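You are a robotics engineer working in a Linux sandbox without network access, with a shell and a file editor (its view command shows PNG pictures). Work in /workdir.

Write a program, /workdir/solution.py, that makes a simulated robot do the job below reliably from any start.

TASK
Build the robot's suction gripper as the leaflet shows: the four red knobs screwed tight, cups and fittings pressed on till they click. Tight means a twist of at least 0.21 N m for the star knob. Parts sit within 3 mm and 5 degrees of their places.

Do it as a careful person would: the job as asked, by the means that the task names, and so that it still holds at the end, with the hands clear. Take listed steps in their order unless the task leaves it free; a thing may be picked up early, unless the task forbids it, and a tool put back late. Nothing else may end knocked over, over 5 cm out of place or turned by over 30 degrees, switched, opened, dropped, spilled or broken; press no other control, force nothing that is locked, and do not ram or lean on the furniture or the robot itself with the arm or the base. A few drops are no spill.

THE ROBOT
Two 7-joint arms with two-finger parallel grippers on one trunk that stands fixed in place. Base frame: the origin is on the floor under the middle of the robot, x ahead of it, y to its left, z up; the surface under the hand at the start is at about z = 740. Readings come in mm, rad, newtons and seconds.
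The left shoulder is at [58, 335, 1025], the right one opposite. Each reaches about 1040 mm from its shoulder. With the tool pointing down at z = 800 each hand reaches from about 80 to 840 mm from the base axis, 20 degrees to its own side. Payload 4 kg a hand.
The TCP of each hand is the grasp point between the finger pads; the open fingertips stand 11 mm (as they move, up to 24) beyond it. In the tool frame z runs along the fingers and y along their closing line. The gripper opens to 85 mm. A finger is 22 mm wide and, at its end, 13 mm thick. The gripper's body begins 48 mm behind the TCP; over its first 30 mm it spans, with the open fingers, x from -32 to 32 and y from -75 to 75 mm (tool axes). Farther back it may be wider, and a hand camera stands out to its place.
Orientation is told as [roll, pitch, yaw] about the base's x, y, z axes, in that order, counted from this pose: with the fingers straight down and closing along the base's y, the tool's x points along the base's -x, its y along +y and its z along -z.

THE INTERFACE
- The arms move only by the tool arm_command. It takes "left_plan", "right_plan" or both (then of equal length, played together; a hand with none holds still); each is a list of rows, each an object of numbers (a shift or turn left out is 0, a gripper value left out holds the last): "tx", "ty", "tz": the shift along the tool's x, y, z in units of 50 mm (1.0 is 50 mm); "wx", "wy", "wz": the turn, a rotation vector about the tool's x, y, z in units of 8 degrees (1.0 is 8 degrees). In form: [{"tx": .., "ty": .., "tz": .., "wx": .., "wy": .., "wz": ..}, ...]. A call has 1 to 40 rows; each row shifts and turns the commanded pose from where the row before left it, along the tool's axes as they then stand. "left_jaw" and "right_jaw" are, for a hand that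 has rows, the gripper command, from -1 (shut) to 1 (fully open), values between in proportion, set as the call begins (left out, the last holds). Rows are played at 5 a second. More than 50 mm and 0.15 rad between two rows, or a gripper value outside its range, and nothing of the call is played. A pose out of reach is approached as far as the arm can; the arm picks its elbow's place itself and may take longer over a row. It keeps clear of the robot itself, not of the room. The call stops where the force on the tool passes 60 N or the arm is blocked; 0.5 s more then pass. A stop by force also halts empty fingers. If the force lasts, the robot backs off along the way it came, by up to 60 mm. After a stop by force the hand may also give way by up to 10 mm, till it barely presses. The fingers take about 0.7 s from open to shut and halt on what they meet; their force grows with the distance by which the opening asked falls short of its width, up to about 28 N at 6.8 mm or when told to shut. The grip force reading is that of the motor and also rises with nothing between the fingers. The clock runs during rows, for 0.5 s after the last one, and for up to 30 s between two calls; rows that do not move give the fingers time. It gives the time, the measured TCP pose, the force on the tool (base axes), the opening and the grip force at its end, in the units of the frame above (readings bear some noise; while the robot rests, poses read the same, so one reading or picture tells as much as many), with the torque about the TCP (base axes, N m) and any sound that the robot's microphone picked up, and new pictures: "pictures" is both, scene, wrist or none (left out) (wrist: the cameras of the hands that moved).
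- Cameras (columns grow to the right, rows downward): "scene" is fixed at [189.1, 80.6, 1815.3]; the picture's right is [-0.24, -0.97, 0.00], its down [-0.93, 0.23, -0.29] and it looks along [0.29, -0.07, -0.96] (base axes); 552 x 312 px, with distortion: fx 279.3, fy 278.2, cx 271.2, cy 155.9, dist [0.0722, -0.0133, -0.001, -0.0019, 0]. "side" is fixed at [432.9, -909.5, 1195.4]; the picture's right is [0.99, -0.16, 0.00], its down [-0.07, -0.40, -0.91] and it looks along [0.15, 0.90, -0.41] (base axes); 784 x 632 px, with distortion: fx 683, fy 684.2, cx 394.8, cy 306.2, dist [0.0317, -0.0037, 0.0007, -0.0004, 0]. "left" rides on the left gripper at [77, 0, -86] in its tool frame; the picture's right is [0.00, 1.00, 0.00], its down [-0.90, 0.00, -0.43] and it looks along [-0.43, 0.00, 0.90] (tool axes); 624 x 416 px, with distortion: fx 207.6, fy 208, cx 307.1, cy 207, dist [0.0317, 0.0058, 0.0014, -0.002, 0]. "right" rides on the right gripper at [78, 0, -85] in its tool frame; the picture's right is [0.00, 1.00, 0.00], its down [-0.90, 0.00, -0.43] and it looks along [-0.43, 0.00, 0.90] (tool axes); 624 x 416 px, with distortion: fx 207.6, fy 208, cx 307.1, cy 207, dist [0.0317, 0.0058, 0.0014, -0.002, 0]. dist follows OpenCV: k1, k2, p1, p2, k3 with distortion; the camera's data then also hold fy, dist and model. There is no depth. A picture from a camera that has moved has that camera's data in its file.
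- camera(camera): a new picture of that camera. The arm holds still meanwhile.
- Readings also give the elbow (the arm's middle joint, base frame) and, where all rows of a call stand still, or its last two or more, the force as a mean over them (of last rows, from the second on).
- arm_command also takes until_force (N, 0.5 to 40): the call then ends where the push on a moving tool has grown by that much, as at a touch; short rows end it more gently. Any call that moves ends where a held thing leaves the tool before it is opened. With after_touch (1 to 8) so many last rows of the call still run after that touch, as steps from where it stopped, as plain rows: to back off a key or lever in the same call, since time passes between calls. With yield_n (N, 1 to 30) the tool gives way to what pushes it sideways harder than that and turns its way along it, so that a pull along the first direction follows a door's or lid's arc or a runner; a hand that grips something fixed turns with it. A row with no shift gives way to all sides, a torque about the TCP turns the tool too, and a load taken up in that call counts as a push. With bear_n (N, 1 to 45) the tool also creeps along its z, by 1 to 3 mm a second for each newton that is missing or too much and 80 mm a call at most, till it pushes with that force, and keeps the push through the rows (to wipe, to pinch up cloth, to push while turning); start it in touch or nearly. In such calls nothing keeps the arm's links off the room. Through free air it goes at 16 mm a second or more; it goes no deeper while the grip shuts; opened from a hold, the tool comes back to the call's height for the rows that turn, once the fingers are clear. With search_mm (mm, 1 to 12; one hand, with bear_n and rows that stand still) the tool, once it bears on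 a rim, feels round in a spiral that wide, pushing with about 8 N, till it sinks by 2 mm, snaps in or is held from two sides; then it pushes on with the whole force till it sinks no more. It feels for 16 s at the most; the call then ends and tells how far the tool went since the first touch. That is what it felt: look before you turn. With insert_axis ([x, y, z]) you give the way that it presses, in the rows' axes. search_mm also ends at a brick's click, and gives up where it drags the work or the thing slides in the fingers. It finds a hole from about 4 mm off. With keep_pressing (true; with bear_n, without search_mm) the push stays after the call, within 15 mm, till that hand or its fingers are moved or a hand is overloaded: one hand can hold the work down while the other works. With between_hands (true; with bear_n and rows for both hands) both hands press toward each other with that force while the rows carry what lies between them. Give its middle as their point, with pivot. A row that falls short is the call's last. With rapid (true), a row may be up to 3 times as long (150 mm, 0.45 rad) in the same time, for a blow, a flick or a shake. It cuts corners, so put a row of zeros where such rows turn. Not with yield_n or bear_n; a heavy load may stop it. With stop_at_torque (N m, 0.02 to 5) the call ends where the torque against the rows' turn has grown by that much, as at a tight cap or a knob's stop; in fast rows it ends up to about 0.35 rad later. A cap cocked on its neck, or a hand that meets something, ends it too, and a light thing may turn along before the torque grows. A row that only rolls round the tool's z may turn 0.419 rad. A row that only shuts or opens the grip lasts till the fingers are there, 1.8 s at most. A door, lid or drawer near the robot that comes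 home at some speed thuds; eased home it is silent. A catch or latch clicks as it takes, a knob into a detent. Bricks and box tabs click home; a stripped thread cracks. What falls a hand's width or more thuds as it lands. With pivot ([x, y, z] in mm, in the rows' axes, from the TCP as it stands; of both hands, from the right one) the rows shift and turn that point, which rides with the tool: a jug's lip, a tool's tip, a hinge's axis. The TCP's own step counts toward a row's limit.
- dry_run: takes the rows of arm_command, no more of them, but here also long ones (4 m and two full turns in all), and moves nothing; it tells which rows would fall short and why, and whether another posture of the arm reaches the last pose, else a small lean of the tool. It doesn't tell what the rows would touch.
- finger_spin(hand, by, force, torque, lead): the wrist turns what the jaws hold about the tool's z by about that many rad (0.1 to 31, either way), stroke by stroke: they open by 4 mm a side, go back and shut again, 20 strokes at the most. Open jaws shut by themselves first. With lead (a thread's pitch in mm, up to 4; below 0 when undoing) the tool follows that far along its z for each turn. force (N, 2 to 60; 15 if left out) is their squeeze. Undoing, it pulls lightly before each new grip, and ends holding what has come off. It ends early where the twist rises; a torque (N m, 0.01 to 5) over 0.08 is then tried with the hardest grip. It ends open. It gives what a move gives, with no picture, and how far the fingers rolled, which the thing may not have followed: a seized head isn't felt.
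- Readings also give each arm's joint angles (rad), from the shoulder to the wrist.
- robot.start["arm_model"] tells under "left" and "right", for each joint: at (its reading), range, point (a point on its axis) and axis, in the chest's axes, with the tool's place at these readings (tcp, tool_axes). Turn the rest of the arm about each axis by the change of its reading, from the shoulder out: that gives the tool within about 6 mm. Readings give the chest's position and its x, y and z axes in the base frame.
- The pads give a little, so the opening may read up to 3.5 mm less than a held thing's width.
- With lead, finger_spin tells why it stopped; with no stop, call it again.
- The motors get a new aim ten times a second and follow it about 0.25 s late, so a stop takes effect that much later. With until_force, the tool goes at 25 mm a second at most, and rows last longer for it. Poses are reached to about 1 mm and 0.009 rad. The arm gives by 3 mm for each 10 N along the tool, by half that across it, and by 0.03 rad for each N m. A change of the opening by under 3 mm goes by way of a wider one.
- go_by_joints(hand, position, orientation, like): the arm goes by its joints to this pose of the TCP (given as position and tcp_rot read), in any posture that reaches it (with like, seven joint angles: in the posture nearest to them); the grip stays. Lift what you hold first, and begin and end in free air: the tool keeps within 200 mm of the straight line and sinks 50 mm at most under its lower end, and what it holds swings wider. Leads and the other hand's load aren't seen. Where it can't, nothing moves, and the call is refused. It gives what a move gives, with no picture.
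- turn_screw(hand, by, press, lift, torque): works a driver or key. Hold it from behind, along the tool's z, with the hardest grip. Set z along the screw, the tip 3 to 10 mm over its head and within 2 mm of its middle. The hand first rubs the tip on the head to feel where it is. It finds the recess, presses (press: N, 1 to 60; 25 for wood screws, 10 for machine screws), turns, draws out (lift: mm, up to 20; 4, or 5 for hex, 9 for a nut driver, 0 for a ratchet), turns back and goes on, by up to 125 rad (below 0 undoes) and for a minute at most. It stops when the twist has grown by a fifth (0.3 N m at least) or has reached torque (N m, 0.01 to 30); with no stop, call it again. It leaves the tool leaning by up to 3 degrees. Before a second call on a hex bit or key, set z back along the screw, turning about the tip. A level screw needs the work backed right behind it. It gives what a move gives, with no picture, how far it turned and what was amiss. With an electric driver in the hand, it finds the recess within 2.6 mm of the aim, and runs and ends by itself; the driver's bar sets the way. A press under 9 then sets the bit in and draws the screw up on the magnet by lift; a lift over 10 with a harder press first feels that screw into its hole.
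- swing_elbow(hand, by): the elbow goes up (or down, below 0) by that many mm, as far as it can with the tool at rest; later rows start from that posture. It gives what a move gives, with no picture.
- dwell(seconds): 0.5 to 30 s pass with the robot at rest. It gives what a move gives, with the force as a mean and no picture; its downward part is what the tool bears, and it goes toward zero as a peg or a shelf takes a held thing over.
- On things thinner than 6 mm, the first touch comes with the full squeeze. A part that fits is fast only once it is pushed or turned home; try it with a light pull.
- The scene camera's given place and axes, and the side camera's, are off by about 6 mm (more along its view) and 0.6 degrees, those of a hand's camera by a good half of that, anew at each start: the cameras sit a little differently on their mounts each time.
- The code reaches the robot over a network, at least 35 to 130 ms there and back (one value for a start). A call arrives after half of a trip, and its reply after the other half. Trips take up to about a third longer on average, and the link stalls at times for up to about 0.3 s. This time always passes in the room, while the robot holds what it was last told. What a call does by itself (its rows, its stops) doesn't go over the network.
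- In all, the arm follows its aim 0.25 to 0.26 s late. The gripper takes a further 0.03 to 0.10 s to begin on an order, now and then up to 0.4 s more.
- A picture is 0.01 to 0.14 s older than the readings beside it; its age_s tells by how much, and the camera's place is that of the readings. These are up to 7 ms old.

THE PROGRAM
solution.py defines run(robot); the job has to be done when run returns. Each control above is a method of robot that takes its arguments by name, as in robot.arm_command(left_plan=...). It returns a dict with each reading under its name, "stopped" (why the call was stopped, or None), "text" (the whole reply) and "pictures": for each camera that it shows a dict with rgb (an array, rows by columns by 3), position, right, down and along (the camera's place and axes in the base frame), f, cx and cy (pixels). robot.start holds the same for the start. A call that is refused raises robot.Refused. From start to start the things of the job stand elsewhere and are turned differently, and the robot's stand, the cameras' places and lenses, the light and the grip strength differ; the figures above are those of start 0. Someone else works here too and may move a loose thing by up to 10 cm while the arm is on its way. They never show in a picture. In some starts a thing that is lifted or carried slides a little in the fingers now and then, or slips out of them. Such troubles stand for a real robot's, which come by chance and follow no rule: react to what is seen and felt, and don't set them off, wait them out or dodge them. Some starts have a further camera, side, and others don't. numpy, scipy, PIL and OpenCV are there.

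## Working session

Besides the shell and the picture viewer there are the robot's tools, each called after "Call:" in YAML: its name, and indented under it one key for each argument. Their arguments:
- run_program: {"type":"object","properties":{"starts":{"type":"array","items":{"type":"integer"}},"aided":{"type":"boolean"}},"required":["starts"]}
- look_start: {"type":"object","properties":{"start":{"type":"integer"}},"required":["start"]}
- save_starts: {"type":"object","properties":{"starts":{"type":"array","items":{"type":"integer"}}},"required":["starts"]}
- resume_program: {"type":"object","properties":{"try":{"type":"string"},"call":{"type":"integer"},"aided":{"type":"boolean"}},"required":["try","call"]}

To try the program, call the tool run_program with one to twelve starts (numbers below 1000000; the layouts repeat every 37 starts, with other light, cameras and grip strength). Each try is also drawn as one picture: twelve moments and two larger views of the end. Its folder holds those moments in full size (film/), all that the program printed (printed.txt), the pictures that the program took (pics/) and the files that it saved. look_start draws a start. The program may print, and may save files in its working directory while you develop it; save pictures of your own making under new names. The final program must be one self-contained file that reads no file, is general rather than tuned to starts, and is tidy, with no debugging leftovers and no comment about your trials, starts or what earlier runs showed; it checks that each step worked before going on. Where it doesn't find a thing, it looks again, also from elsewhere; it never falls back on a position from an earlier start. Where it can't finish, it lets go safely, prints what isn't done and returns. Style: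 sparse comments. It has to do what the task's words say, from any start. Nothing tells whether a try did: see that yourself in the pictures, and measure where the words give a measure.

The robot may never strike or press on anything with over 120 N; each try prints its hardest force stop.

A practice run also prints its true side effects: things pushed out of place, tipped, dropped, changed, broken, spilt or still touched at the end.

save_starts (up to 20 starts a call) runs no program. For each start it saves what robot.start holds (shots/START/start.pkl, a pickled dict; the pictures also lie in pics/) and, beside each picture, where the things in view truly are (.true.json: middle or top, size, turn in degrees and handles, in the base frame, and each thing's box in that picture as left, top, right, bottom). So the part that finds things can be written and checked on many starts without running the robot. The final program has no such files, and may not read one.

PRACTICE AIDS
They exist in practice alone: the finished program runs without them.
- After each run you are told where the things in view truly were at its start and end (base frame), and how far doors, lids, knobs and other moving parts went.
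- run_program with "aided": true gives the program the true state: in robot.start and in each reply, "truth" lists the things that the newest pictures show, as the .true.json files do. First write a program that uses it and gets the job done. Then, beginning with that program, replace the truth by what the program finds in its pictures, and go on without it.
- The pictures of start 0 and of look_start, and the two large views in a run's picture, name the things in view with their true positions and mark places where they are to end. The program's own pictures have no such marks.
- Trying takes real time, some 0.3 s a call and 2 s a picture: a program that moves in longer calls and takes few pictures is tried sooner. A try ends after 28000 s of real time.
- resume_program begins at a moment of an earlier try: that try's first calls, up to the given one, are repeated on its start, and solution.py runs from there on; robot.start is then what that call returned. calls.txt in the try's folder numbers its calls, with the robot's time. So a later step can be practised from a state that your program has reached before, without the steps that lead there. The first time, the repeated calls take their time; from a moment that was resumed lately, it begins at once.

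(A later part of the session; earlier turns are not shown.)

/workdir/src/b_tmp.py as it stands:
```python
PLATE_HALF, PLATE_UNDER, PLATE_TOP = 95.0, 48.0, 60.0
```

```bash
cd /workdir; cat src/c_cam.py src/d_see.py
```

```text
# ---------------------------------------------------------------- pictures

class View:
    """A picture with its camera. A hand's camera is placed from the tool's pose and its mount."""

    def __init__(self, picture, arm=None):
        self.rgb = np.ascontiguousarray(picture["rgb"])
        self.focal = np.array([picture["f"], picture.get("fy", picture["f"])])
        self.centre = np.array([picture["cx"], picture["cy"]])
        self.dist = np.array(picture.get("dist", np.zeros(5)), float)
        axes = np.array([picture[k] for k in ("right", "down", "along")], float).T
        self.given = frame(picture["position"], turn(turn_vector(axes)))
        self.arm = arm
        if arm:
            self.tool, self.opening = arm.pose, arm.opening

    @property
    def pose(self):
        return self.tool @ self.arm.mount if self.arm else self.given

    def project(self, points, pose=None):
        local = apply(inverse(self.pose if pose is None else pose), points)
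        depth = np.maximum(local[..., 2], 1.0)
        x, y = local[..., 0] / depth, local[..., 1] / depth
        k1, k2, p1, p2, k3 = self.dist
        r2 = np.minimum(x * x + y * y, 4.0)
        gain = 1 + r2 * (k1 + r2 * (k2 + r2 * k3))
        u = x * gain + 2 * p1 * x * y + p2 * (r2 + 2 * x * x)
        v = y * gain + 2 * p2 * x * y + p1 * (r2 + 2 * y * y)
        return np.clip(np.stack([u, v], -1) * self.focal + self.centre, -9e3, 9e3)

    def onto(self, pixel, z):
        """The point at height z that a pixel shows."""
        normal = (np.asarray(pixel, float) - self.centre) / self.focal
        ray = cv2.undistortPoints(normal.reshape(1, 1, 2), np.eye(3), self.dist).ravel()
        pose = self.pose
        ray = pose[:3, :3] @ np.append(ray, 1)
        return pose[:3, 3] + ray * (z - pose[2, 3]) / min(ray[2], -0.05)

    def sample(self, image, points):
        pixels = self.project(points).astype(np.float32)
        return cv2.remap(image, pixels[..., 0], pixels[..., 1], cv2.INTER_LINEAR)

    def table_and_dark(self):
        image = cv2.GaussianBlur(self.rgb, (0, 0), 1).astype(np.float32) + 2
        value = image.mean(2)
        bright = value > cv2.threshold(value.astype(np.uint8), 0, 1, cv2.THRESH_OTSU)[0]
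        tint = image / value[..., None]
        value /= np.median(value[bright])
        table = (length(tint - np.median(tint[bright], 0)) < 0.07) & (value > 0.6)
        return table.astype(np.float32), (~table & (value > 0.22) & (value < 0.8)).astype(np.float32)


def spot_plate(views):
    """The rough pose of the hub: a dark square with table all round it."""
    xs, ys = np.arange(0, 1100, 5.0), np.arange(-1000, 1000, 5.0)
    grid = np.stack(np.broadcast_arrays(xs[:, None], ys, TABLE + PLATE_TOP), -1)
    light = sum(view.sample(np.subtract(*view.table_and_dark()), grid) for view in views)
    x, y = np.mgrid[-180:181:5, -180:181:5]

    def mean_over(mask):
        return cv2.filter2D(light, -1, mask / mask.sum())

    found = []
    for yaw in np.radians(np.arange(-45, 45, 3)):
        a, b = x * np.cos(yaw) + y * np.sin(yaw), y * np.cos(yaw) - x * np.sin(yaw)
        out = np.maximum(abs(a), abs(b))
        sides = [mean_over((out > 98) & (out < 128) & (side == out)) for side in (a, -a, b, -b)]
        score = (np.mean(sides, 0) + np.min(sides, 0)) / 2 - mean_over(out < 92)
        i, j = np.unravel_index(score.argmax(), score.shape)
        found.append((score[i, j], xs[i], ys[j], yaw))
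    score, x, y, yaw = max(found)
    return frame((x, y, TABLE), turn_z(yaw)) if score > 1.5 else None


def plate_outline(eye):
    """Points on the plate's outline as seen from eye, and their outward normals (hub frame)."""
    points, normals = [], []
    for side in range(4):
        normal = heading(side * np.pi / 2)
        if abs(eye @ normal - PLATE_HALF - 5) < 12:
            continue
        z = PLATE_UNDER if eye @ normal > PLATE_HALF else PLATE_TOP
        for along in np.linspace(-80, 80, 41):
            points.append(normal * PLATE_HALF + np.cross(UP, normal) * along + UP * z)
            normals.append(normal)
    return np.array(points), np.array(normals)


def find_edges(view, pose, points, normals, reach):
    """Where the picture steps from plate to table near these points, with the step's direction."""
    pixels = view.project(points, pose)
    along = view.project(points + np.cross(normals, UP), pose) - pixels
    along /= length(along)[:, None] + 1e-9
    across = along[:, ::-1] * [1, -1]
    across *= np.sign(((view.project(points + normals, pose) - pixels) * across).sum(1))[:, None]
    steps = np.arange(-reach - 3, reach + 3.01, 0.25)
    grey = view.rgb.mean(2)
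    spots = pixels[:, None] + steps[:, None] * across[:, None]
    profile = np.mean([map_coordinates(grey, (spots + k * along[:, None]).T[::-1], order=1, cval=np.nan).T
                       for k in (-1, 0, 1)], 0)
    slope = np.nan_to_num(profile[:, 6:] - profile[:, :-6])
    rows = np.arange(len(slope))
    peak = slope[:, 9:-9].argmax(1) + 9
    near = np.arange(-6, 7)
    weight = slope[rows[:, None], peak[:, None] + near]
    weight = np.maximum(weight - slope[rows, peak][:, None] / 2, 0) + 1e-9
    offset = steps[peak + 3] + weight @ near / weight.sum(1) / 4
    inner, outer = profile[rows, peak - 6], profile[rows, peak + 12]
    good = np.isfinite(profile).all(1) & (inner > 0.2 * outer) & (inner < 0.8 * outer) & (outer > 50)
    return points[good], (pixels + offset[:, None] * across)[good], across[good]


def calibrate(hub, views):
    """Fits the hub's pose and the hand cameras' mounts to the plate's edges in all the views."""
    arms = sorted({view.arm for view in views}, key=lambda arm: arm.name)

    def unpack(x):
        mounts = {arm: arm.given_mount @ frame(d[:3], turn(d[3:] / 100))
                  for arm, d in zip(arms, x[3:].reshape(-1, 6))}
        return hub @ frame((x[0], x[1], 0), turn_z(x[2] / 100)), mounts

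    def misses(x, edges):
        place, mounts = unpack(x)
        return np.concatenate(
            [((view.project(points, inverse(place) @ view.tool @ mounts[view.arm]) - pixels) * across).sum(1)
             for view, (points, pixels, across) in zip(views, edges)]
            + [x[3:] * np.tile([0.14] * 3 + [0.8] * 3, len(arms))])

    x = np.zeros(3 + 6 * len(arms))
    for reach in (20, 12, 6, 3, 2, 2):
        place, mounts = unpack(x)
        poses = [inverse(place) @ view.tool @ mounts[view.arm] for view in views]
        edges = [find_edges(view, pose, *plate_outline(pose[:3, 3]), reach) for view, pose in zip(views, poses)]
        fit = least_squares(misses, x, loss="soft_l1", f_scale=0.2, args=(edges,))
        x = fit.x
    if (abs(fit.fun) < 0.5).sum() < 35 * len(views):
        return None
    place, mounts = unpack(x)
    for arm in arms:
        arm.mount = mounts[arm]
    return place


def face_filter_side(hub, views):
    """Turns the hub's frame so that its x points to the large brass pin."""
    def brass(pose):
        top = apply(pose, [[(60 + x, y, PLATE_TOP + 9) for x in (-3, 0, 3) for y in (-3, 0, 3)]])
        colours = np.array([view.sample(view.rgb, top).mean((0, 1)) for view in views]) + 10
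        return np.mean(np.log(colours[:, 0] / colours[:, 2]))

    return max((hub @ frame(axes=turn_z(k * np.pi / 2)) for k in range(4)), key=brass)


# ---------------------------------------------------------------- recognising parts

NEUTRALS = ("grey", "pale", "white", "dark")


def ramp(value, middle, half):
    return np.clip((value - middle) / (2 * half) + 0.5, 0, 1)


def colour_maps(rgb, tint):
    """How much each pixel looks like each colour of the parts, judged against the table's own colour."""
    image = cv2.GaussianBlur(rgb.astype(np.float32), (0, 0), 0.6) + 4
    warm = np.log(image[..., 0] / image[..., 1]) - tint[0]
    cool = np.log(image[..., 2] / image[..., 1]) - tint[1]
    strength, hue = np.hypot(warm, cool), np.degrees(np.arctan2(-cool, warm))
    value = image.mean(2)
    table = ((strength < 0.055) & (value > 35)).astype(np.float32)
    level = np.median(value[table > 0]) if table.any() else 150.0
    value /= (cv2.GaussianBlur(value * table, (0, 0), 14) + level * 0.03) / (cv2.GaussianBlur(table, (0, 0), 14) + 0.03)

    def vivid(middle, spread, least):
        return ramp(strength, least, 0.12) * ramp(spread - abs((hue - middle + 180) % 360 - 180), 0, 4) * ramp(value, 0.16, 0.05)

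    plain = 1 - ramp(strength, 0.28, 0.06)
    neutral = ramp(cool - warm, 0.085, 0.04) * plain
    return {"red": vivid(-3, 20, 0.29), "orange": vivid(37, 19, 0.36), "yellow": vivid(82, 14, 0.45),
            "brass": vivid(68, 22, 0.2), "green": vivid(168, 25, 0.29), "blue": vivid(-125, 22, 0.34),
            "grey": neutral * ramp(value, 0.25, 0.06), "pale": neutral * ramp(value, 0.72, 0.08),
            "white": plain * np.maximum(ramp(cool - warm, 0.055, 0.03) * ramp(value, 0.62, 0.1), ramp(value, 1.2, 0.08)),
            "dark": (1 - ramp(value, 0.62, 0.12)) * np.maximum(neutral, 1 - ramp(value, 0.3, 0.08)),
            "table": (1 - ramp(strength, 0.06, 0.02)) * ramp(value, 0.35, 0.1)}


def table_tint(views, hub):
    spots = apply(hub, [[(x, y, 0) for x in range(-180, 150, 8) for y in range(-500, 500, 8)]])
    colours = np.vstack([view.sample(view.rgb, spots)[0] for view in views]) + 4.0
    tints = np.log(colours[:, ::2] / colours[:, 1:2])[colours.mean(1) > 70]
    blueness = tints[:, 1] - tints[:, 0]
    return np.median(tints[abs(blueness - np.percentile(blueness, 25)) < 0.04], 0)


def fill_hull(image, pixels, value=1):
    hull = cv2.convexHull(np.round(pixels * 16).astype(np.int32))
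    cv2.fillConvexPoly(image, hull, value, shift=4)


def grow(mask, pixels):
    return cv2.dilate(mask, cv2.getStructuringElement(cv2.MORPH_ELLIPSE, (2 * pixels + 1,) * 2))


def silhouette(view, bodies):
    mask = np.zeros(view.rgb.shape[:2], np.uint8)
    for solid, place in bodies:
        fill_outline(view, mask, apply(place, solid.corners))
    return mask


def fill_outline(view, mask, points):
    if len(points) <= 8:
        points = np.vstack([np.linspace(a, b, 24) for a, b in itertools.combinations(points, 2)])
    local = apply(inverse(view.pose), points)
    points = points[length(local[:, :2]) < 2.6 * local[:, 2]]
    if len(points) > 2:
        fill_hull(mask, view.project(points))


def hand_silhouette(view):
    mask = np.zeros(view.rgb.shape[:2], np.uint8)
    star = np.vstack([np.eye(3), -np.eye(3)])
    for piece, mirror in itertools.product(hand_pieces(view.opening)[:5], (1, -1)):
        points = (piece[:, None, :3] + piece[:, None, 3:] * star * 1.2).reshape(-1, 3) * [1, mirror, 1]
        fill_outline(view, mask, apply(view.tool, points))
    return grow(mask, 3)


class Window:
    """The patch of a picture round a part, in which poses of that part are scored."""

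    def __init__(self, view, kind, pose, unknown, margin=14):
        self.view, self.kind, self.camera = view, kind, view.pose
        self.colours = sorted({solid.colour for solid in SHAPES[kind]} - {"steel"})
        self.corners = np.vstack([solid.corners for solid in SHAPES[kind]])
        self.cuts = np.cumsum([len(solid.corners) for solid in SHAPES[kind]])[:-1]
        pixels = view.project(apply(pose, self.corners))
        self.grain = length(apply(pose, MIDDLES[kind]) - self.camera[:3, 3]) / view.focal[0]
        self.origin = np.clip(pixels.min(0) - margin / self.grain - 3, -60, 900)
        size = np.clip(pixels.max(0) + margin / self.grain + 3 - self.origin, 8, 500)
        self.zoom = min(5.0, 190 / np.sqrt(size.prod()))
        warp = np.column_stack([np.eye(2) / self.zoom, self.origin])
        size = tuple(int(n) for n in size * self.zoom)

        def cut(image):
            return cv2.warpAffine(image.astype(np.float32), warp, size, flags=cv2.INTER_LINEAR | cv2.WARP_INVERSE_MAP)

        self.known = np.array([cut(unknown(colour) == 0) for colour in self.colours])
        self.likeness = np.array([cut(view.maps[colour]) for colour in self.colours]) * self.known
        self.gain = 2 * self.likeness - self.known

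    def paint(self, pose):
        labels = np.zeros(self.known.shape[1:], np.uint8)
        pixels = (self.view.project(apply(pose, self.corners), self.camera) - self.origin) * self.zoom
        eye = apply(inverse(pose), self.camera[:3, 3])[2]
        pieces = sorted(zip(SHAPES[self.kind], np.split(pixels, self.cuts)), key=lambda p: -abs(p[0].pose[2, 3] - eye))
        for solid, points in pieces:
            fill_hull(labels, points, 99 if solid.colour == "steel" else self.colours.index(solid.colour) + 1)
        return labels

    def score(self, pose):
        labels = self.paint(pose)
        return sum(gain[labels == k + 1].sum() for k, gain in enumerate(self.gain)) / self.zoom ** 2

    def judge(self, pose):
        """How well the pose fits (0 to 1), what share of the part is in sight, and on how many pixels."""
        labels = self.paint(pose)
        painted = (labels > 0).astype(np.uint8)
        band = grow(painted, int(max(5 / self.grain, 3) * self.zoom)) > grow(painted, int(self.zoom))
        hits = sum(like[labels == k + 1].sum() for k, like in enumerate(self.likeness))
        seen = sum(known[labels == k + 1].sum() for k, known in enumerate(self.known))
        main = self.colours.index("grey" if self.kind == "boom" else KEY_COLOUR[self.kind])
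        whole = ((labels > 0) & (labels < 99)).sum()
        return hits / (seen + self.likeness[main][band].sum() + 1), seen / (whole + 1), seen / self.zoom ** 2


def nudged(kind, pose, motion):
    """The pose after a shift and a turn about the part's middle (six numbers, base axes)."""
    middle, spin = apply(pose, MIDDLES[kind]), turn(motion[3:])
    return frame(middle + motion[:3] + spin @ (pose[:3, 3] - middle), spin @ pose[:3, :3])


def table_motions(kind, pose):
    arm = {"boom": 35, "ejector": 20}.get(kind, 10)
    turns = kind not in ROUND or abs(pose[2, 2]) < 0.97
    return np.array([[1, 0, 0, 0, 0, 0], [0, 1, 0, 0, 0, 0]] + [[0, 0, 0, 0, 0, 1 / arm]] * turns)


def refine(windows, pose, motions, step=4.0, finest=0.1):
    kind = windows[0].kind

    def cost(x):
        return -sum(window.score(nudged(kind, pose, x @ motions)) for window in windows)

    x = np.zeros(len(motions))
    for size in (step, step / 3):
        simplex = np.vstack([x, x + np.eye(len(x)) * size])
        fit = minimize(cost, x, method="Nelder-Mead",
                       options=dict(initial_simplex=simplex, xatol=finest, fatol=1e9, maxfev=60 * len(x)))
        x = fit.x
    return -fit.fun, nudged(kind, pose, x @ motions)


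def best_rest(windows, spot, spills, level=TABLE):
    """The best fitting resting pose of a part whose key colour is seen near a spot."""
    kind = windows[0].kind
    found = []
    for spill in spills:
        lying = Rotation.from_euler("xy", spill, degrees=True).as_matrix()
        plain = kind in ROUND and abs(lying[2, 2]) > 0.97
        span = np.pi / 3 if kind == "knob" and abs(lying[2, 2]) > 0.97 else 2 * np.pi
        yaws = [0] if plain else np.arange(0, span, np.pi / 12 if kind in ("boom", "knob") else np.pi / 8)
        poses = [resting(kind, turn_z(yaw) @ lying, *spot[:2], level) for yaw in yaws]
        order = np.argsort([-sum(window.score(pose) for window in windows) for pose in poses])
        starts = [poses[order[0]]] + [poses[(order[0] + len(poses) // 2) % len(poses)]] * (len(poses) > 4)
        found += [refine(windows, pose, table_motions(kind, pose), finest=0.3) for pose in starts]
    return max(found, key=lambda item: item[0])


class World:
    """What is known of the table: the hub, the leaflet and the parts."""

    def __init__(self, hub):
        self.hub, self.parts, self.tints = hub, [], {}
        self.leaflet = None

    def local(self, point):
        return apply(inverse(self.hub), point)

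    def leaflet_bodies(self):
        if self.leaflet is None:
            return []
        leaning = self.leaflet @ frame(axes=turn([0, 0.5, 0]))
        return [(LEAFLET_BOARD, leaning), (LEAFLET_STAND, leaning), (LEAFLET_FOOT, self.leaflet)]

    def bodies(self, without=None):
        return ([(solid, self.hub) for solid in HUB_TOP + HUB_FOOT] + self.leaflet_bodies()
                + [body for part in self.parts if part is not without for body in part.bodies()])

    def loose(self, kind=None):
        return [part for part in self.parts if part.slot is None and kind in (None, part.kind)]

    def on_table(self, point, margin=0.0):
        x, y, _ = self.local(point).T
        free = (x > TABLE_NEAR + margin) & (x < TABLE_FAR - margin) & (abs(y) < TABLE_SIDE - margin)
        if self.leaflet is not None:
            x, y, _ = apply(inverse(self.leaflet), point).T
            free &= (x < -margin) | (abs(y) > LEAFLET_HALF + margin)
        return free

    def prepare(self, view):
        view.maps = colour_maps(view.rgb, self.tints[view.arm])
        view.hand = hand_silhouette(view)
        top = np.zeros_like(view.hand)
        fill_outline(view, top, apply(self.hub, [(x, y, 0) for x in (TABLE_NEAR + 4, TABLE_FAR)
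                                                 for y in (4 - TABLE_SIDE, TABLE_SIDE - 4)]))
        view.off_table = grow(1 - top, 2)
        return view

    def find_leaflet(self, views):
        xs, ys = np.arange(60, 520, 5.0), np.arange(-560, 561, 5.0)
        grid = apply(self.hub, np.stack(np.broadcast_arrays(xs[:, None], ys, 0.0), -1))
        seen = sum(view.sample(1.0 - view.hand, grid) for view in views)
        table = sum(view.sample(view.maps["table"] * (1.0 - view.hand), grid) for view in views)
        light = (2 * table - seen) / (seen + 0.2)
        x, y = np.mgrid[-120:121:5, -260:261:5]
        found = []
        for yaw in np.radians(np.arange(-30, 31, 1.5)):
            a, b = x * np.cos(yaw) + y * np.sin(yaw), abs(y * np.cos(yaw) - x * np.sin(yaw))
            inside = (a > 0) & (a < 30) & (b < LEAFLET_HALF)
            around = (a > -30) & (a < 15) & (b < LEAFLET_HALF + 30) & ~inside
            score = cv2.filter2D(light, -1, around / around.sum() - inside / inside.sum(), borderType=cv2.BORDER_CONSTANT)
            score[xs < 140] = -9
            i, j = np.unravel_index(score.argmax(), score.shape)
            found.append((score[i, j], xs[i], ys[j], yaw))
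        score, x, y, yaw = max(found)
        if score > 1.0:
            self.leaflet = self.hub @ frame((x, y, 0), turn_z(yaw))

    def masks(self, view, spot, without=None, above=False):
        """For each colour, the pixels that say nothing about a part at this spot."""
        eye = view.pose[:3, 3]
        front, behind = [], [(solid, self.hub) for solid in HUB_FOOT]
        (behind if above else front).extend((solid, self.hub) for solid in HUB_TOP)
        for part in self.parts:
            if part is not without and (length(part.middle - spot) < 220):
                nearer = part.slot is not None or length(part.middle - eye) < length(spot - eye)
                (front if nearer and not above else behind).extend(part.bodies())
        hidden = view.hand | grow(silhouette(view, front), 2)
        backdrop = view.off_table | silhouette(view, self.leaflet_bodies())

        def unknown(colour):
            alike = (NEUTRALS if colour in NEUTRALS else ("brass", "yellow", "orange")
                     if colour in ("brass", "yellow", "orange") else (colour,))
            mask = grow(silhouette(view, [body for body in behind if body[0].colour in alike]), 2)
            return hidden | mask | (backdrop if colour in NEUTRALS else 0)

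        return unknown

    def window(self, view, part, margin=14, above=False):
        return Window(view, part.kind, part.pose, self.masks(view, part.middle, part, above), margin)

    def sightings(self, view, kind):
        """Places on the table where the picture has a patch of this kind's key colour that no known part explains."""
        colour = KEY_COLOUR[kind]
        taken = view.hand | grow(silhouette(view, [b for b in self.bodies() if b[0] is not HUB_FOOT[0]
                                                   and (colour == "orange" or b[0] is not HUB_FOOT[1])]), 2)
        if colour in NEUTRALS:
            taken |= view.off_table
        patches = ((view.maps[colour] > 0.5) & (taken == 0)).astype(np.uint8)
        _, _, stats, centres = cv2.connectedComponentsWithStats(cv2.morphologyEx(patches, cv2.MORPH_CLOSE, np.ones((3, 3))))
        for pixels, centre in sorted(zip(stats[1:, 4], map(tuple, centres[1:])), reverse=True):
            spot = view.onto(centre, TABLE + MIDDLES[kind][2] * (1.7 if kind == "sensor" else 1.2))
            area = pixels * (length(spot - view.pose[:3, 3]) / view.focal[0]) ** 2
            if pixels >= 10 and area > (500 if kind == "boom" else 70) and self.on_table(spot):
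                yield spot

    def discover(self, view, spills=False):
        """Adds the loose parts that a picture shows and that are not known yet."""
        for kind in KEY_COLOUR:
            for spot in self.sightings(view, kind):
                if any(length((part.middle - spot)[:2]) < 16 for part in self.loose()):
                    continue
                guess = resting(kind, np.eye(3), *spot[:2])
                window = Window(view, kind, guess, self.masks(view, spot), 62 if kind == "boom" else 30)
                _, pose = best_rest([window], spot, [(0, 0)] + SPILLS[kind] * spills)
                part = Part(kind, pose)
                if self.weigh(self.window(view, part), part, pose) and self.on_table(part.middle):
                    self.parts.append(part)

    @staticmethod
    def weigh(window, part, pose):
        """Takes the pose if it fits and this picture shows the part better than those before."""
        match, share, pixels = window.judge(pose)
        if match < 0.55 or pixels < 20:
            return False
        sureness = match ** 2 * min(share, 0.9) ** 2 / window.grain
        if sureness > part.sureness:
            part.pose, part.sureness = pose, sureness
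        return True
```

```bash
cd /workdir; cat src/e_arm.py src/dev.py src/t_survey.py tl.py p1.py
```

```text
# ---------------------------------------------------------------- arms

class Link:
    """Calls to the robot; keeps the last readings and the sounds heard."""

    def __init__(self, robot):
        self.robot, self.state, self.sounds = robot, robot.start, []

    def call(self, control, **arguments):
        try:
            reply = getattr(self.robot, control)(**arguments)
        except self.robot.Refused as refusal:
            raise Trouble(f"{control} was refused: {refusal}")
        if "left_position" in reply:
            self.state = reply
        self.sounds += [line for line in reply["text"].splitlines() if line.startswith("heard")]
        return reply

    def heard(self, *words):
        return any(word in line for line in self.sounds for word in words)


class Arm:
    REACH = 726.0

    def __init__(self, link, name):
        self.link, self.name = link, name
        self.side = 1 if name == "left" else -1
        model = link.state["arm_model"][name]
        chest = frame(link.state["chest position"], np.array(link.state["chest axes"]).T)
        self.shoulder = apply(chest, model["point"][1])
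        self.wrist_length = length(np.subtract(model["point"][5], model["tcp"]))
        self.aim = self.pose
        self.given_mount = self.mount = inverse(self.pose) @ View(link.state["pictures"][name]).given
        self.parked = False

    def read(self, what):
        return np.array(self.link.state[f"{self.name}_{what}"], float)

    @property
    def pose(self):
        return frame(self.read("position"), Rotation.from_euler("xyz", self.read("tcp_rot")).as_matrix() @ TOOL_DOWN)

    @property
    def opening(self):
        return float(self.read("grip_width"))

    def spare_reach(self, poses):
        wrist = poses[..., :3, 3] - poses[..., :3, 2] * self.wrist_length
        distance = length(wrist - self.shoulder)
        return np.minimum(self.REACH - distance, distance - 260)

    def easy_yaw(self, position):
        """The yaw at which the last joint is in the middle of its range."""
        return bearing(position - self.shoulder) + self.side * 3.0

    def twist(self, pose):
        return wrap(yaw_and_lean(pose[:3, :3])[0] - self.easy_yaw(pose[:3, 3]))

    def within_reach(self, pose):
        """The pose, drawn towards the shoulder until it can be reached."""
        inward = -heading(bearing(pose[:3, 3] - self.shoulder))
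        for _ in range(80):
            if self.spare_reach(pose) > 8:
                break
            pose = shifted(pose, inward * 10)
        return pose

    def path(self, goals, step=40, swing=0.13):
        """Poses from the present aim through the goals; the yaw goes the way round that the wrist allows."""
        poses = [self.aim]
        joint = -self.side * self.read("joint angles")[6]
        twist = joint + wrap(self.twist(self.aim) - joint)
        for goal in goals:
            start = poses[-1]
            (yaw0, lean0), (yaw1, lean1) = yaw_and_lean(start[:3, :3]), yaw_and_lean(goal[:3, :3])
            way = goal[:3, 3] - start[:3, 3]
            drift = wrap(self.easy_yaw(goal[:3, 3]) - self.easy_yaw(start[:3, 3]))
            spin = wrap(yaw1 - yaw0)
            if abs(spin) > 0.3 or length(way) > 150:
                spin = self.twist(goal) - twist + drift
            twist += spin - drift
            count = int(max(length(way) / step, (abs(spin) + length(lean1 - lean0)) / swing) + 0.999) or 1
            poses += [frame(start[:3, 3] + way * f, tool_axes(yaw0 + spin * f, lean0 + (lean1 - lean0) * f))
                      for f in np.arange(1, count + 1) / count]
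        return poses

    @staticmethod
    def rows(poses):
        steps = [inverse(a) @ b for a, b in zip(poses, poses[1:])]
        return [dict(zip(("tx", "ty", "tz", "wx", "wy", "wz"),
                         map(float, (*s[:3, 3] / 50, *np.degrees(turn_vector(s[:3, :3])) / 8)))) for s in steps]

    def can_follow(self, goals):
        for coarse in (1, 2, 4, 8):
            rows = self.rows(self.path(goals, 120 * coarse, 0.35 * coarse))
            if len(rows) <= 40:
                break
        try:
            return "every row is in reach" in self.link.call("dry_run", **{f"{self.name}_plan": rows})["text"]
        except Trouble:
            return False

    def play(self, rows, opening=None, **options):
        self.parked = False
        if opening is not None:
            options[f"{self.name}_jaw"] = float(np.clip(opening / 42.5 - 1, -1, 1))
        return self.link.call("arm_command", **{f"{self.name}_plan": rows}, **options)

    def move(self, *goals, step=40, opening=None, **options):
        """Goes through the goals; tells whether it got to the last one."""
        poses = self.path(goals, step)
        for first in range(0, len(poses) - 1, 40):
            stretch = poses[first:first + 41]
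            reply = self.play(self.rows(stretch), opening, **options)
            if reply["stopped"] and "as was asked" in reply["stopped"]:
                origin, way = stretch[-2][:3, 3], stretch[-1][:3, 3] - stretch[-2][:3, 3]
                way /= length(way) + 1e-9
                self.aim = frame(origin + way * (way @ (self.pose[:3, 3] - origin)), stretch[-1][:3, :3])
                return False
            if reply["stopped"] or length(self.pose[:3, 3] - stretch[-1][:3, 3]) > 25 or "as far as" in reply["text"]:
                self.aim = self.pose
                return False
            self.aim = stretch[-1]
        return True

    def set_jaws(self, opening):
        self.play([{}], opening)
        return self.opening

    def look(self):
        reply = self.play([{}, {}], pictures="wrist")
        return View(reply["pictures"][self.name], self)

    def park(self):
        if not self.parked:
            spot = np.array([self.shoulder[0] + 300, self.side * 520, TABLE + 320])
            rest = frame(spot, tool_axes(self.easy_yaw(spot) - self.side))
            self.move(at_height(self.aim, max(self.aim[2, 3], spot[2] - 40)), rest)
            self.parked = True




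# ---- development wrapper
import pickle, time
np.set_printoptions(suppress=True, precision=2, linewidth=200)
_look, _n = Arm.look, [0]
def _save(self, *a, **k):
    v = _look(self, *a, **k)
    pickle.dump(dict(pic=self.link.state['pictures'][self.name], tool=v.tool, opening=v.opening, arm=self.name, mount=self.mount,
                     given=self.given_mount, truth=self.link.state.get('truth')), open(f'v{_n[0]:03d}.pkl', 'wb'))
    _n[0] += 1
    return v
Arm.look = _save
_call = Link.call
_log = open('log.txt', 'w')
def _logged(self, control, **a):
    r = _call(self, control, **a)
    h = a.get('hand') or ('left' if 'left_plan' in a else 'right')
    opts = {k: (round(v, 2) if isinstance(v, float) else v) for k, v in a.items() if not k.endswith('plan')}
    if 'left_position' in r:
        _log.write(f"{r['time']} {control[:6]} {h[0]} n{len(a.get(h + '_plan', []))} {opts} p{r[h + '_position']} r{r[h + '_tcp_rot']} F{r[h + '_contact_force']} Tz{r[h + '_torque'][2]} w{r[h + '_grip_width']} j{np.round(r[h + '_joint angles'], 1).tolist()} v{_n[0]}\n")
    for l in r['text'].split('\n'):
        if not l.startswith(('left_', 'right_', 'time', 'chest')) and 'joints allow' not in l and l.strip(): _log.write('    | ' + l[:260] + '\n')
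    _log.flush()
    return r
Link.call = _logged
def run(robot):
    t0=time.time()
    link = Link(robot); arms = [Arm(link, n) for n in ('left', 'right')]
    hub = spot_plate([View(p) for n, p in robot.start['pictures'].items() if n != 'side'])
    print('rough', hub[:2, 3], bearing(hub[:3, 0]))
    able = [a for a in arms if a.spare_reach(frame(hub[:3, 3] + UP * 130, TOOL_DOWN)) > 0]
    views = []
    for arm in able:
        for o in arms:
            if o is not arm: o.park()
        easy = arm.easy_yaw(hub[:3, 3]); arm.move(at_height(arm.aim,1040))
        for off, z in ((-2.35, 200), (-0.8, 150), (0.8, 200), (2.35, 150), (0, 250)):
            yaw = easy + off * arm.side
            arm.move(arm.within_reach(frame(hub[:3, 3] + UP * z + heading(yaw) * (z - 190) * -0.6, tool_axes(yaw))), opening=85)
            views.append(arm.look())
    hub = face_filter_side(calibrate(hub, views), views)
    print('hub', hub[:2, 3], bearing(hub[:3, 0]), [(inverse(a.given_mount) @ a.mount)[:3, 3] for a in able])
    pickle.dump(hub, open('hub.pkl', 'wb')); pickle.dump({a.name:a.mount for a in arms}, open('mounts.pkl', 'wb'))
    for side in (-1, 1):
        for y in (60, 270, 480):
            spot = apply(hub, (80, side * y, 300))
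            arm = max(able, key=lambda a: a.side * side)
            for o in arms:
                if o is not arm: o.park()
            yaw = bearing(hub[:3, 1] * side)
            arm.move(at_height(arm.aim,1040),arm.within_reach(frame(spot, tool_axes(yaw))))
            arm.look()
    print('real',time.time()-t0,'sim',link.state['time'])
import pickle,glob,json,sys,time
import numpy as np,cv2
def mod(*files):
    g={}
    for f in files: exec(compile(open('/workdir/src/'+f).read(),f,'exec'),g)
    return g
from lib import truth,load
HUB=pickle.load(open('/workdir/hubs_true.pkl','rb'))
class FakeArm:
    def __init__(s,d,mount=None): s.pose=d['tool'];s.opening=d['opening'];s.mount=d['mount'] if mount is None else mount;s.name=d['arm'];s.given_mount=d['given']
from tl import *
globals().update(mod('a_geo.py','b_parts.py','c_cam.py','d_see.py'))
np.set_printoptions(suppress=True,precision=1,linewidth=200)
def getviews(r):
    mounts=pickle.load(open(f'runs/{r}/mounts.pkl','rb'));arms={};V=[]
    for f in sorted(glob.glob(f'runs/{r}/v0*.pkl')):
        d=pickle.load(open(f,'rb'));a=arms.setdefault(d['arm'],FakeArm(d,mounts[d['arm']]));a.pose=d['tool'];a.opening=d['opening']
        V.append(View(d['pic'],a))
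    return V,arms
def report(w,s):
    T=truth(s);used=set()
    for p in w.parts:
        c=[(length(p.middle[:2]-t['centre'][:2]),i) for i,t in enumerate(T) if p.kind in t['name']];d,i=min(c)
        dy=np.degrees(bearing(p.pose[:3,0]))-T[i]['yaw'];m=60 if p.kind=='knob' else 360;dy=(dy+m/2)%m-m/2
        if d<20: used.add(i)
        if d>2.5 or (p.kind not in ROUND and abs(dy)>6) or not p.upright: print('  ',p.kind,w.local(p.middle),'err %.1f yaw %.0f sure %.2f'%(d,0 if p.kind in ROUND else dy,p.sureness),p.upright)
    print(s,len(w.parts),'missing',[(t['name'],w.local(t['centre'])) for i,t in enumerate(T) if i not in used])
def overlay(v,w):
    im=v.rgb[:,:,::-1].copy();im[v.hand>0]+=np.array([40,0,0],np.uint8)
    im=cv2.resize(im,None,fx=2,fy=2,interpolation=cv2.INTER_CUBIC)
    for so,pl in w.bodies():
        P=apply(pl,so.corners)
        if apply(inverse(v.pose),P)[:,2].min()<20: continue
        cv2.polylines(im,[cv2.convexHull(((v.project(P)*2+.5)*16).astype(np.int32))],True,(0,255,0),1,cv2.LINE_AA,4)
    return im
if __name__=='__main__':
  for r in sys.argv[1:]:
    V,arms=getviews(r);w=World(pickle.load(open(f'runs/{r}/hub.pkl','rb')));t0=time.time()
    for a in arms.values(): w.tints[a]=table_tint([v for v in V if v.arm is a],w.hub)
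    for v in V: w.prepare(v)
    w.find_leaflet(V);print('leaflet',w.local(w.leaflet[:3,3]),time.time()-t0)
    for v in V[::-1]: w.discover(v)
    print(time.time()-t0);report(w,int(r.split('start')[1]))
    cv2.imwrite('v/a.png',np.vstack([np.hstack([overlay(V[i],w) for i in row]) for row in((3,7),(10,13))]))
```

```bash
cd /workdir; sed -i 's/    turns = kind not in ROUND or abs(pose\[2, 2\]) < 0.97/    turns = int(kind not in ROUND or abs(pose[2, 2]) < 0.97)/' src/d_see.py; rm -f src/b_tmp.py; time python p1.py 016_start16 016_start2; cat lib.py; cat f1.py
```

```text
leaflet [275. -30.   0.] 4.2735371589660645
15.09505295753479
   boom [147.7  81.    9.4] err 2.6 yaw -0 sure 0.14 True
   silencer [421.8 166.3  19. ] err 594.5 yaw 0 sure 0.13 True
   silencer [426.9 202.9  19. ] err 619.8 yaw 0 sure 0.07 True
   ejector [ 161.7 -290.    20.5] err 2.6 yaw 1 sure 0.29 True
   silencer [396.2 212.1  19. ] err 601.1 yaw 0 sure 0.07 True
   silencer [ 29.  200.5  19. ] err 379.1 yaw 0 sure 0.03 True
   silencer [136.4  33.2  19. ] err 287.5 yaw 0 sure 0.01 True
   silencer [318.2 177.3  19. ] err 519.0 yaw 0 sure 0.06 True
   silencer [483.4 210.6  19. ] err 670.4 yaw 0 sure 0.06 True
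16 23 missing []
leaflet [300. -35.   0.] 2.291168212890625
13.911276578903198
   silencer [429.1 180.8  19. ] err 466.1 yaw 0 sure 0.11 True
   silencer [-100.1  592.3   19. ] err 808.2 yaw 0 sure 0.10 True
   silencer [-100.9 -589.4   19. ] err 471.8 yaw 0 sure 0.09 True
   silencer [ 135.6 -395.4   19. ] err 214.4 yaw 0 sure 0.01 True
   silencer [-173.6  105.4   19. ] err 421.1 yaw 0 sure 0.17 True
   silencer [-174.5 -305.5   19. ] err 333.8 yaw 0 sure 0.02 True
   silencer [ 202.8 -114.5   19. ] err 94.8 yaw 0 sure 0.10 True
   silencer [ -34.5 -617.5   19. ] err 468.4 yaw 0 sure 0.01 True
   boom [329.  192.1   9.4] err 173.0 yaw -14 sure 0.05 True
   silencer [228.9 -16.3  19. ] err 189.5 yaw 0 sure 0.07 True
   silencer [237.5 578.3  19. ] err 766.1 yaw 0 sure 0.04 True
   silencer [ 38.  400.7  19. ] err 589.7 yaw 0 sure 0.01 True
   boom [377.4 205.    9.4] err 222.4 yaw 136 sure 0.03 True
   silencer [444.6 225.7  19. ] err 510.9 yaw 0 sure 0.09 True
   silencer [234.6 -40.8  19. ] err 171.8 yaw 0 sure 0.05 True
2 30 missing [('star knob', array([ 81.1, -61.9,  10. ]))]
import pickle,cv2,json,glob,numpy as np
def load(s): return pickle.load(open(f'/workdir/shots/{s}/start.pkl','rb'))
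def truth(s):
    th={}
    for f in glob.glob(f'/workdir/shots/{s}/pics/*.true.json'):
        for t in json.load(open(f))['things']:
            th[(t['name'],tuple(t['centre']))]=t
    return list(th.values())
def proj(p,P):
    P=np.asarray(P,float)-p['position']
    x=P@np.array(p['right']);y=P@np.array(p['down']);z=P@np.array(p['along'])
    x=x/z;y=y/z
    k1,k2,p1,p2,k3=p.get('dist',[0]*5)
    r2=x*x+y*y;g=1+k1*r2+k2*r2*r2+k3*r2**3
    u=x*g+2*p1*x*y+p2*(r2+2*x*x);v=y*g+p1*(r2+2*y*y)+2*p2*x*y
    u=np.where((z>0)&(r2<4),u,1e3)
    return np.stack([p['f']*u+p['cx'],p.get('fy',p['f'])*v+p['cy']],-1)
def ortho(p,x0,x1,y0,y1,z,res):
    xs=np.arange(x1,x0,-res);ys=np.arange(y1,y0,-res)
    X,Y=np.meshgrid(xs,ys,indexing='ij')
    uv=proj(p,np.stack([X,Y,np.full_like(X,z,dtype=float)],-1)).astype(np.float32)
    return cv2.remap(p['rgb'],uv[...,0],uv[...,1],cv2.INTER_CUBIC)[:,:,::-1].copy()
def loadpic(path):
    d=json.load(open(path.replace('.png','.json')))
    d={k:(np.array(v) if isinstance(v,list) else v) for k,v in d.items()}
    d['rgb']=cv2.imread(path)[:,:,::-1].copy()
    return d
from lib import *
from scipy.spatial.transform import Rotation as Rot
import itertools,sys
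np.set_printoptions(suppress=True,precision=1,linewidth=200)
H=pickle.load(open('hubs.pkl','rb'))
HUB={s:np.array([round((h[0]-10)/50)*50+10,round(h[1]/50)*50,0.]) for s,h in H.items()}
HUB[33]=np.array([535,-468,-np.pi/4])
pickle.dump(HUB,open('hubs_true.pkl','wb'))
def tip(w): return np.sqrt(57.5**2-(w/2-5.7)**2)-33.1
def hand(w):
    t=tip(w);h=w/2;P=[]
    for s in np.arange(0,39,4.):
        for x in(-11,11): P+=[(x,h,t-s,0),(x,h+7,t-s,0)]
    for x in(-5.5,0,5.5): P+=[(x,h,t,0),(x,h+7,t,0)]
    for s in np.linspace(6,45,9):
        for k in(-1,0,1): P.append((k*(7+s/7.5),h+13+(s-6)*19/39,t-s,0))
    for k in(-1,1):
        P.append((k*7,h+26,t-50,6))
        for f in np.linspace(0,1,9): P.append((k*(7.5+6*f),(h+7.5)*(1-f)+13.2*f,(t-44.5)*(1-f)-77.5*f,6))
        for f in np.linspace(0,1,6): P.append((k*7,69-6*f,-41-47*f,7))
    P+=[(0,10,-67,19),(0,13,-85,30),(84,8,-99,22),(60,25,-152,22)]+[(-55,y,-b,0) for y in(0,18) for b in(84,103,122)]
    P+=[(0,0,-b,39) for b in(112,140,165,190)]+[(0,0,-b,48) for b in(230,270,310)]
    P=np.array(P,float);return np.vstack([P,P*[1,-1,1,1]])
def sdf(P,c,half,r,R=None):
    q=P-c
    if R is not None: q=q@R
    q=abs(q)-[half[0]-r,half[1]-r,half[2]]
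    d=np.hypot(np.maximum(q[...,0],0),np.maximum(q[...,1],0))+np.minimum(np.maximum(q[...,0],q[...,1]),0)-r
    return np.hypot(np.maximum(d,0),np.maximum(q[...,2],0))+np.minimum(np.maximum(d,q[...,2]),0)
Rz=lambda a:Rot.from_euler('z',a).as_matrix()
SC=[((0,0,54),(95,95,6),12),((0,0,4),(60,60,4),0),((0,0,24),(42,42,24),42),((0,0,-50),(2000,2000,50),0)]
for k in range(4):
    R=Rz(np.pi/4+k*np.pi/2);SC+=[(R@[84,0,63],(20,18,3),0,R),(R@[75,0,72],(4,4,12),4)]
RL=Rot.from_euler('y',30,degrees=True).as_matrix()
SC+=[(np.array([200,0,0])+RL@[50,0,140],(50,330,150),0,RL)]
G={'knob':(28,[12,18]),'cup':(40,[29]),'filter':(28,[8,16,24,32,38]),'silencer':(18,[8,16,24,34]),'sensor':(21,[8,16,24,32,42])}
def solve(kind,q,hub,rolls,gap):
    w,hs=G[kind];pts=hand(w+2*gap);t=tip(w)
    A=np.array(list(itertools.product(range(0,360,10),range(-40,80,5),rolls)))
    R=Rot.from_euler('ZYZ',A,degrees=True).as_matrix()@np.diag([-1,1,-1.])
    off=np.array([(px,0,t-s) for px in(-8,0,8) for s in(3,8)])
    best=[]
    Rh=Rz(hub[2]);S=[Rh.T@(np.array([60,y,1025-740.])-[hub[0],hub[1],0]) for y in(333,-333)]
    for h in hs:
      for o in off:
        p=np.array([q[0],q[1],h])-R@o;W=p-R[:,:,2]*309.4
        reach=np.min([np.linalg.norm(W-s,axis=1) for s in S],0);ok=np.where(reach<730)[0]
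        P=np.einsum('nij,kj->nki',R[ok],pts[:,:3])+p[ok,None]
        d=np.full(len(ok),99.)
        for j in (3,0):
            d=np.minimum(d,(sdf(P,*SC[j])-pts[:,3]).min(1));k=d>-4;P=P[k];ok=ok[k];d=d[k]
        if not len(ok): continue
        for s in SC: d=np.minimum(d,(sdf(P,*s)-pts[:,3]).min(1))
        i=d.argmax();best.append((round(d[i],1),A[ok[i]].tolist(),h,o.round().tolist(),round(reach[ok[i]])))
    return max(best) if best else None
for s in range(37):
    hub=HUB[s]
    for t in truth(s):
        q=Rz(hub[2]).T@(np.array(t['centre'])-[hub[0],hub[1],0]);k=t['name'].split()[1]
        if abs(q[:2]).max()<100 and k in G:
            a=solve(k,q,hub,[0],4)
            print(s,hub[:2],k,q[:2].round(),a,'' if a and a[0]>3 else solve(k,q,hub,[-30,-20,-10,10,20,30],3),flush=True)
real	0m31.957s
user	0m30.651s
sys	0m1.273s
```

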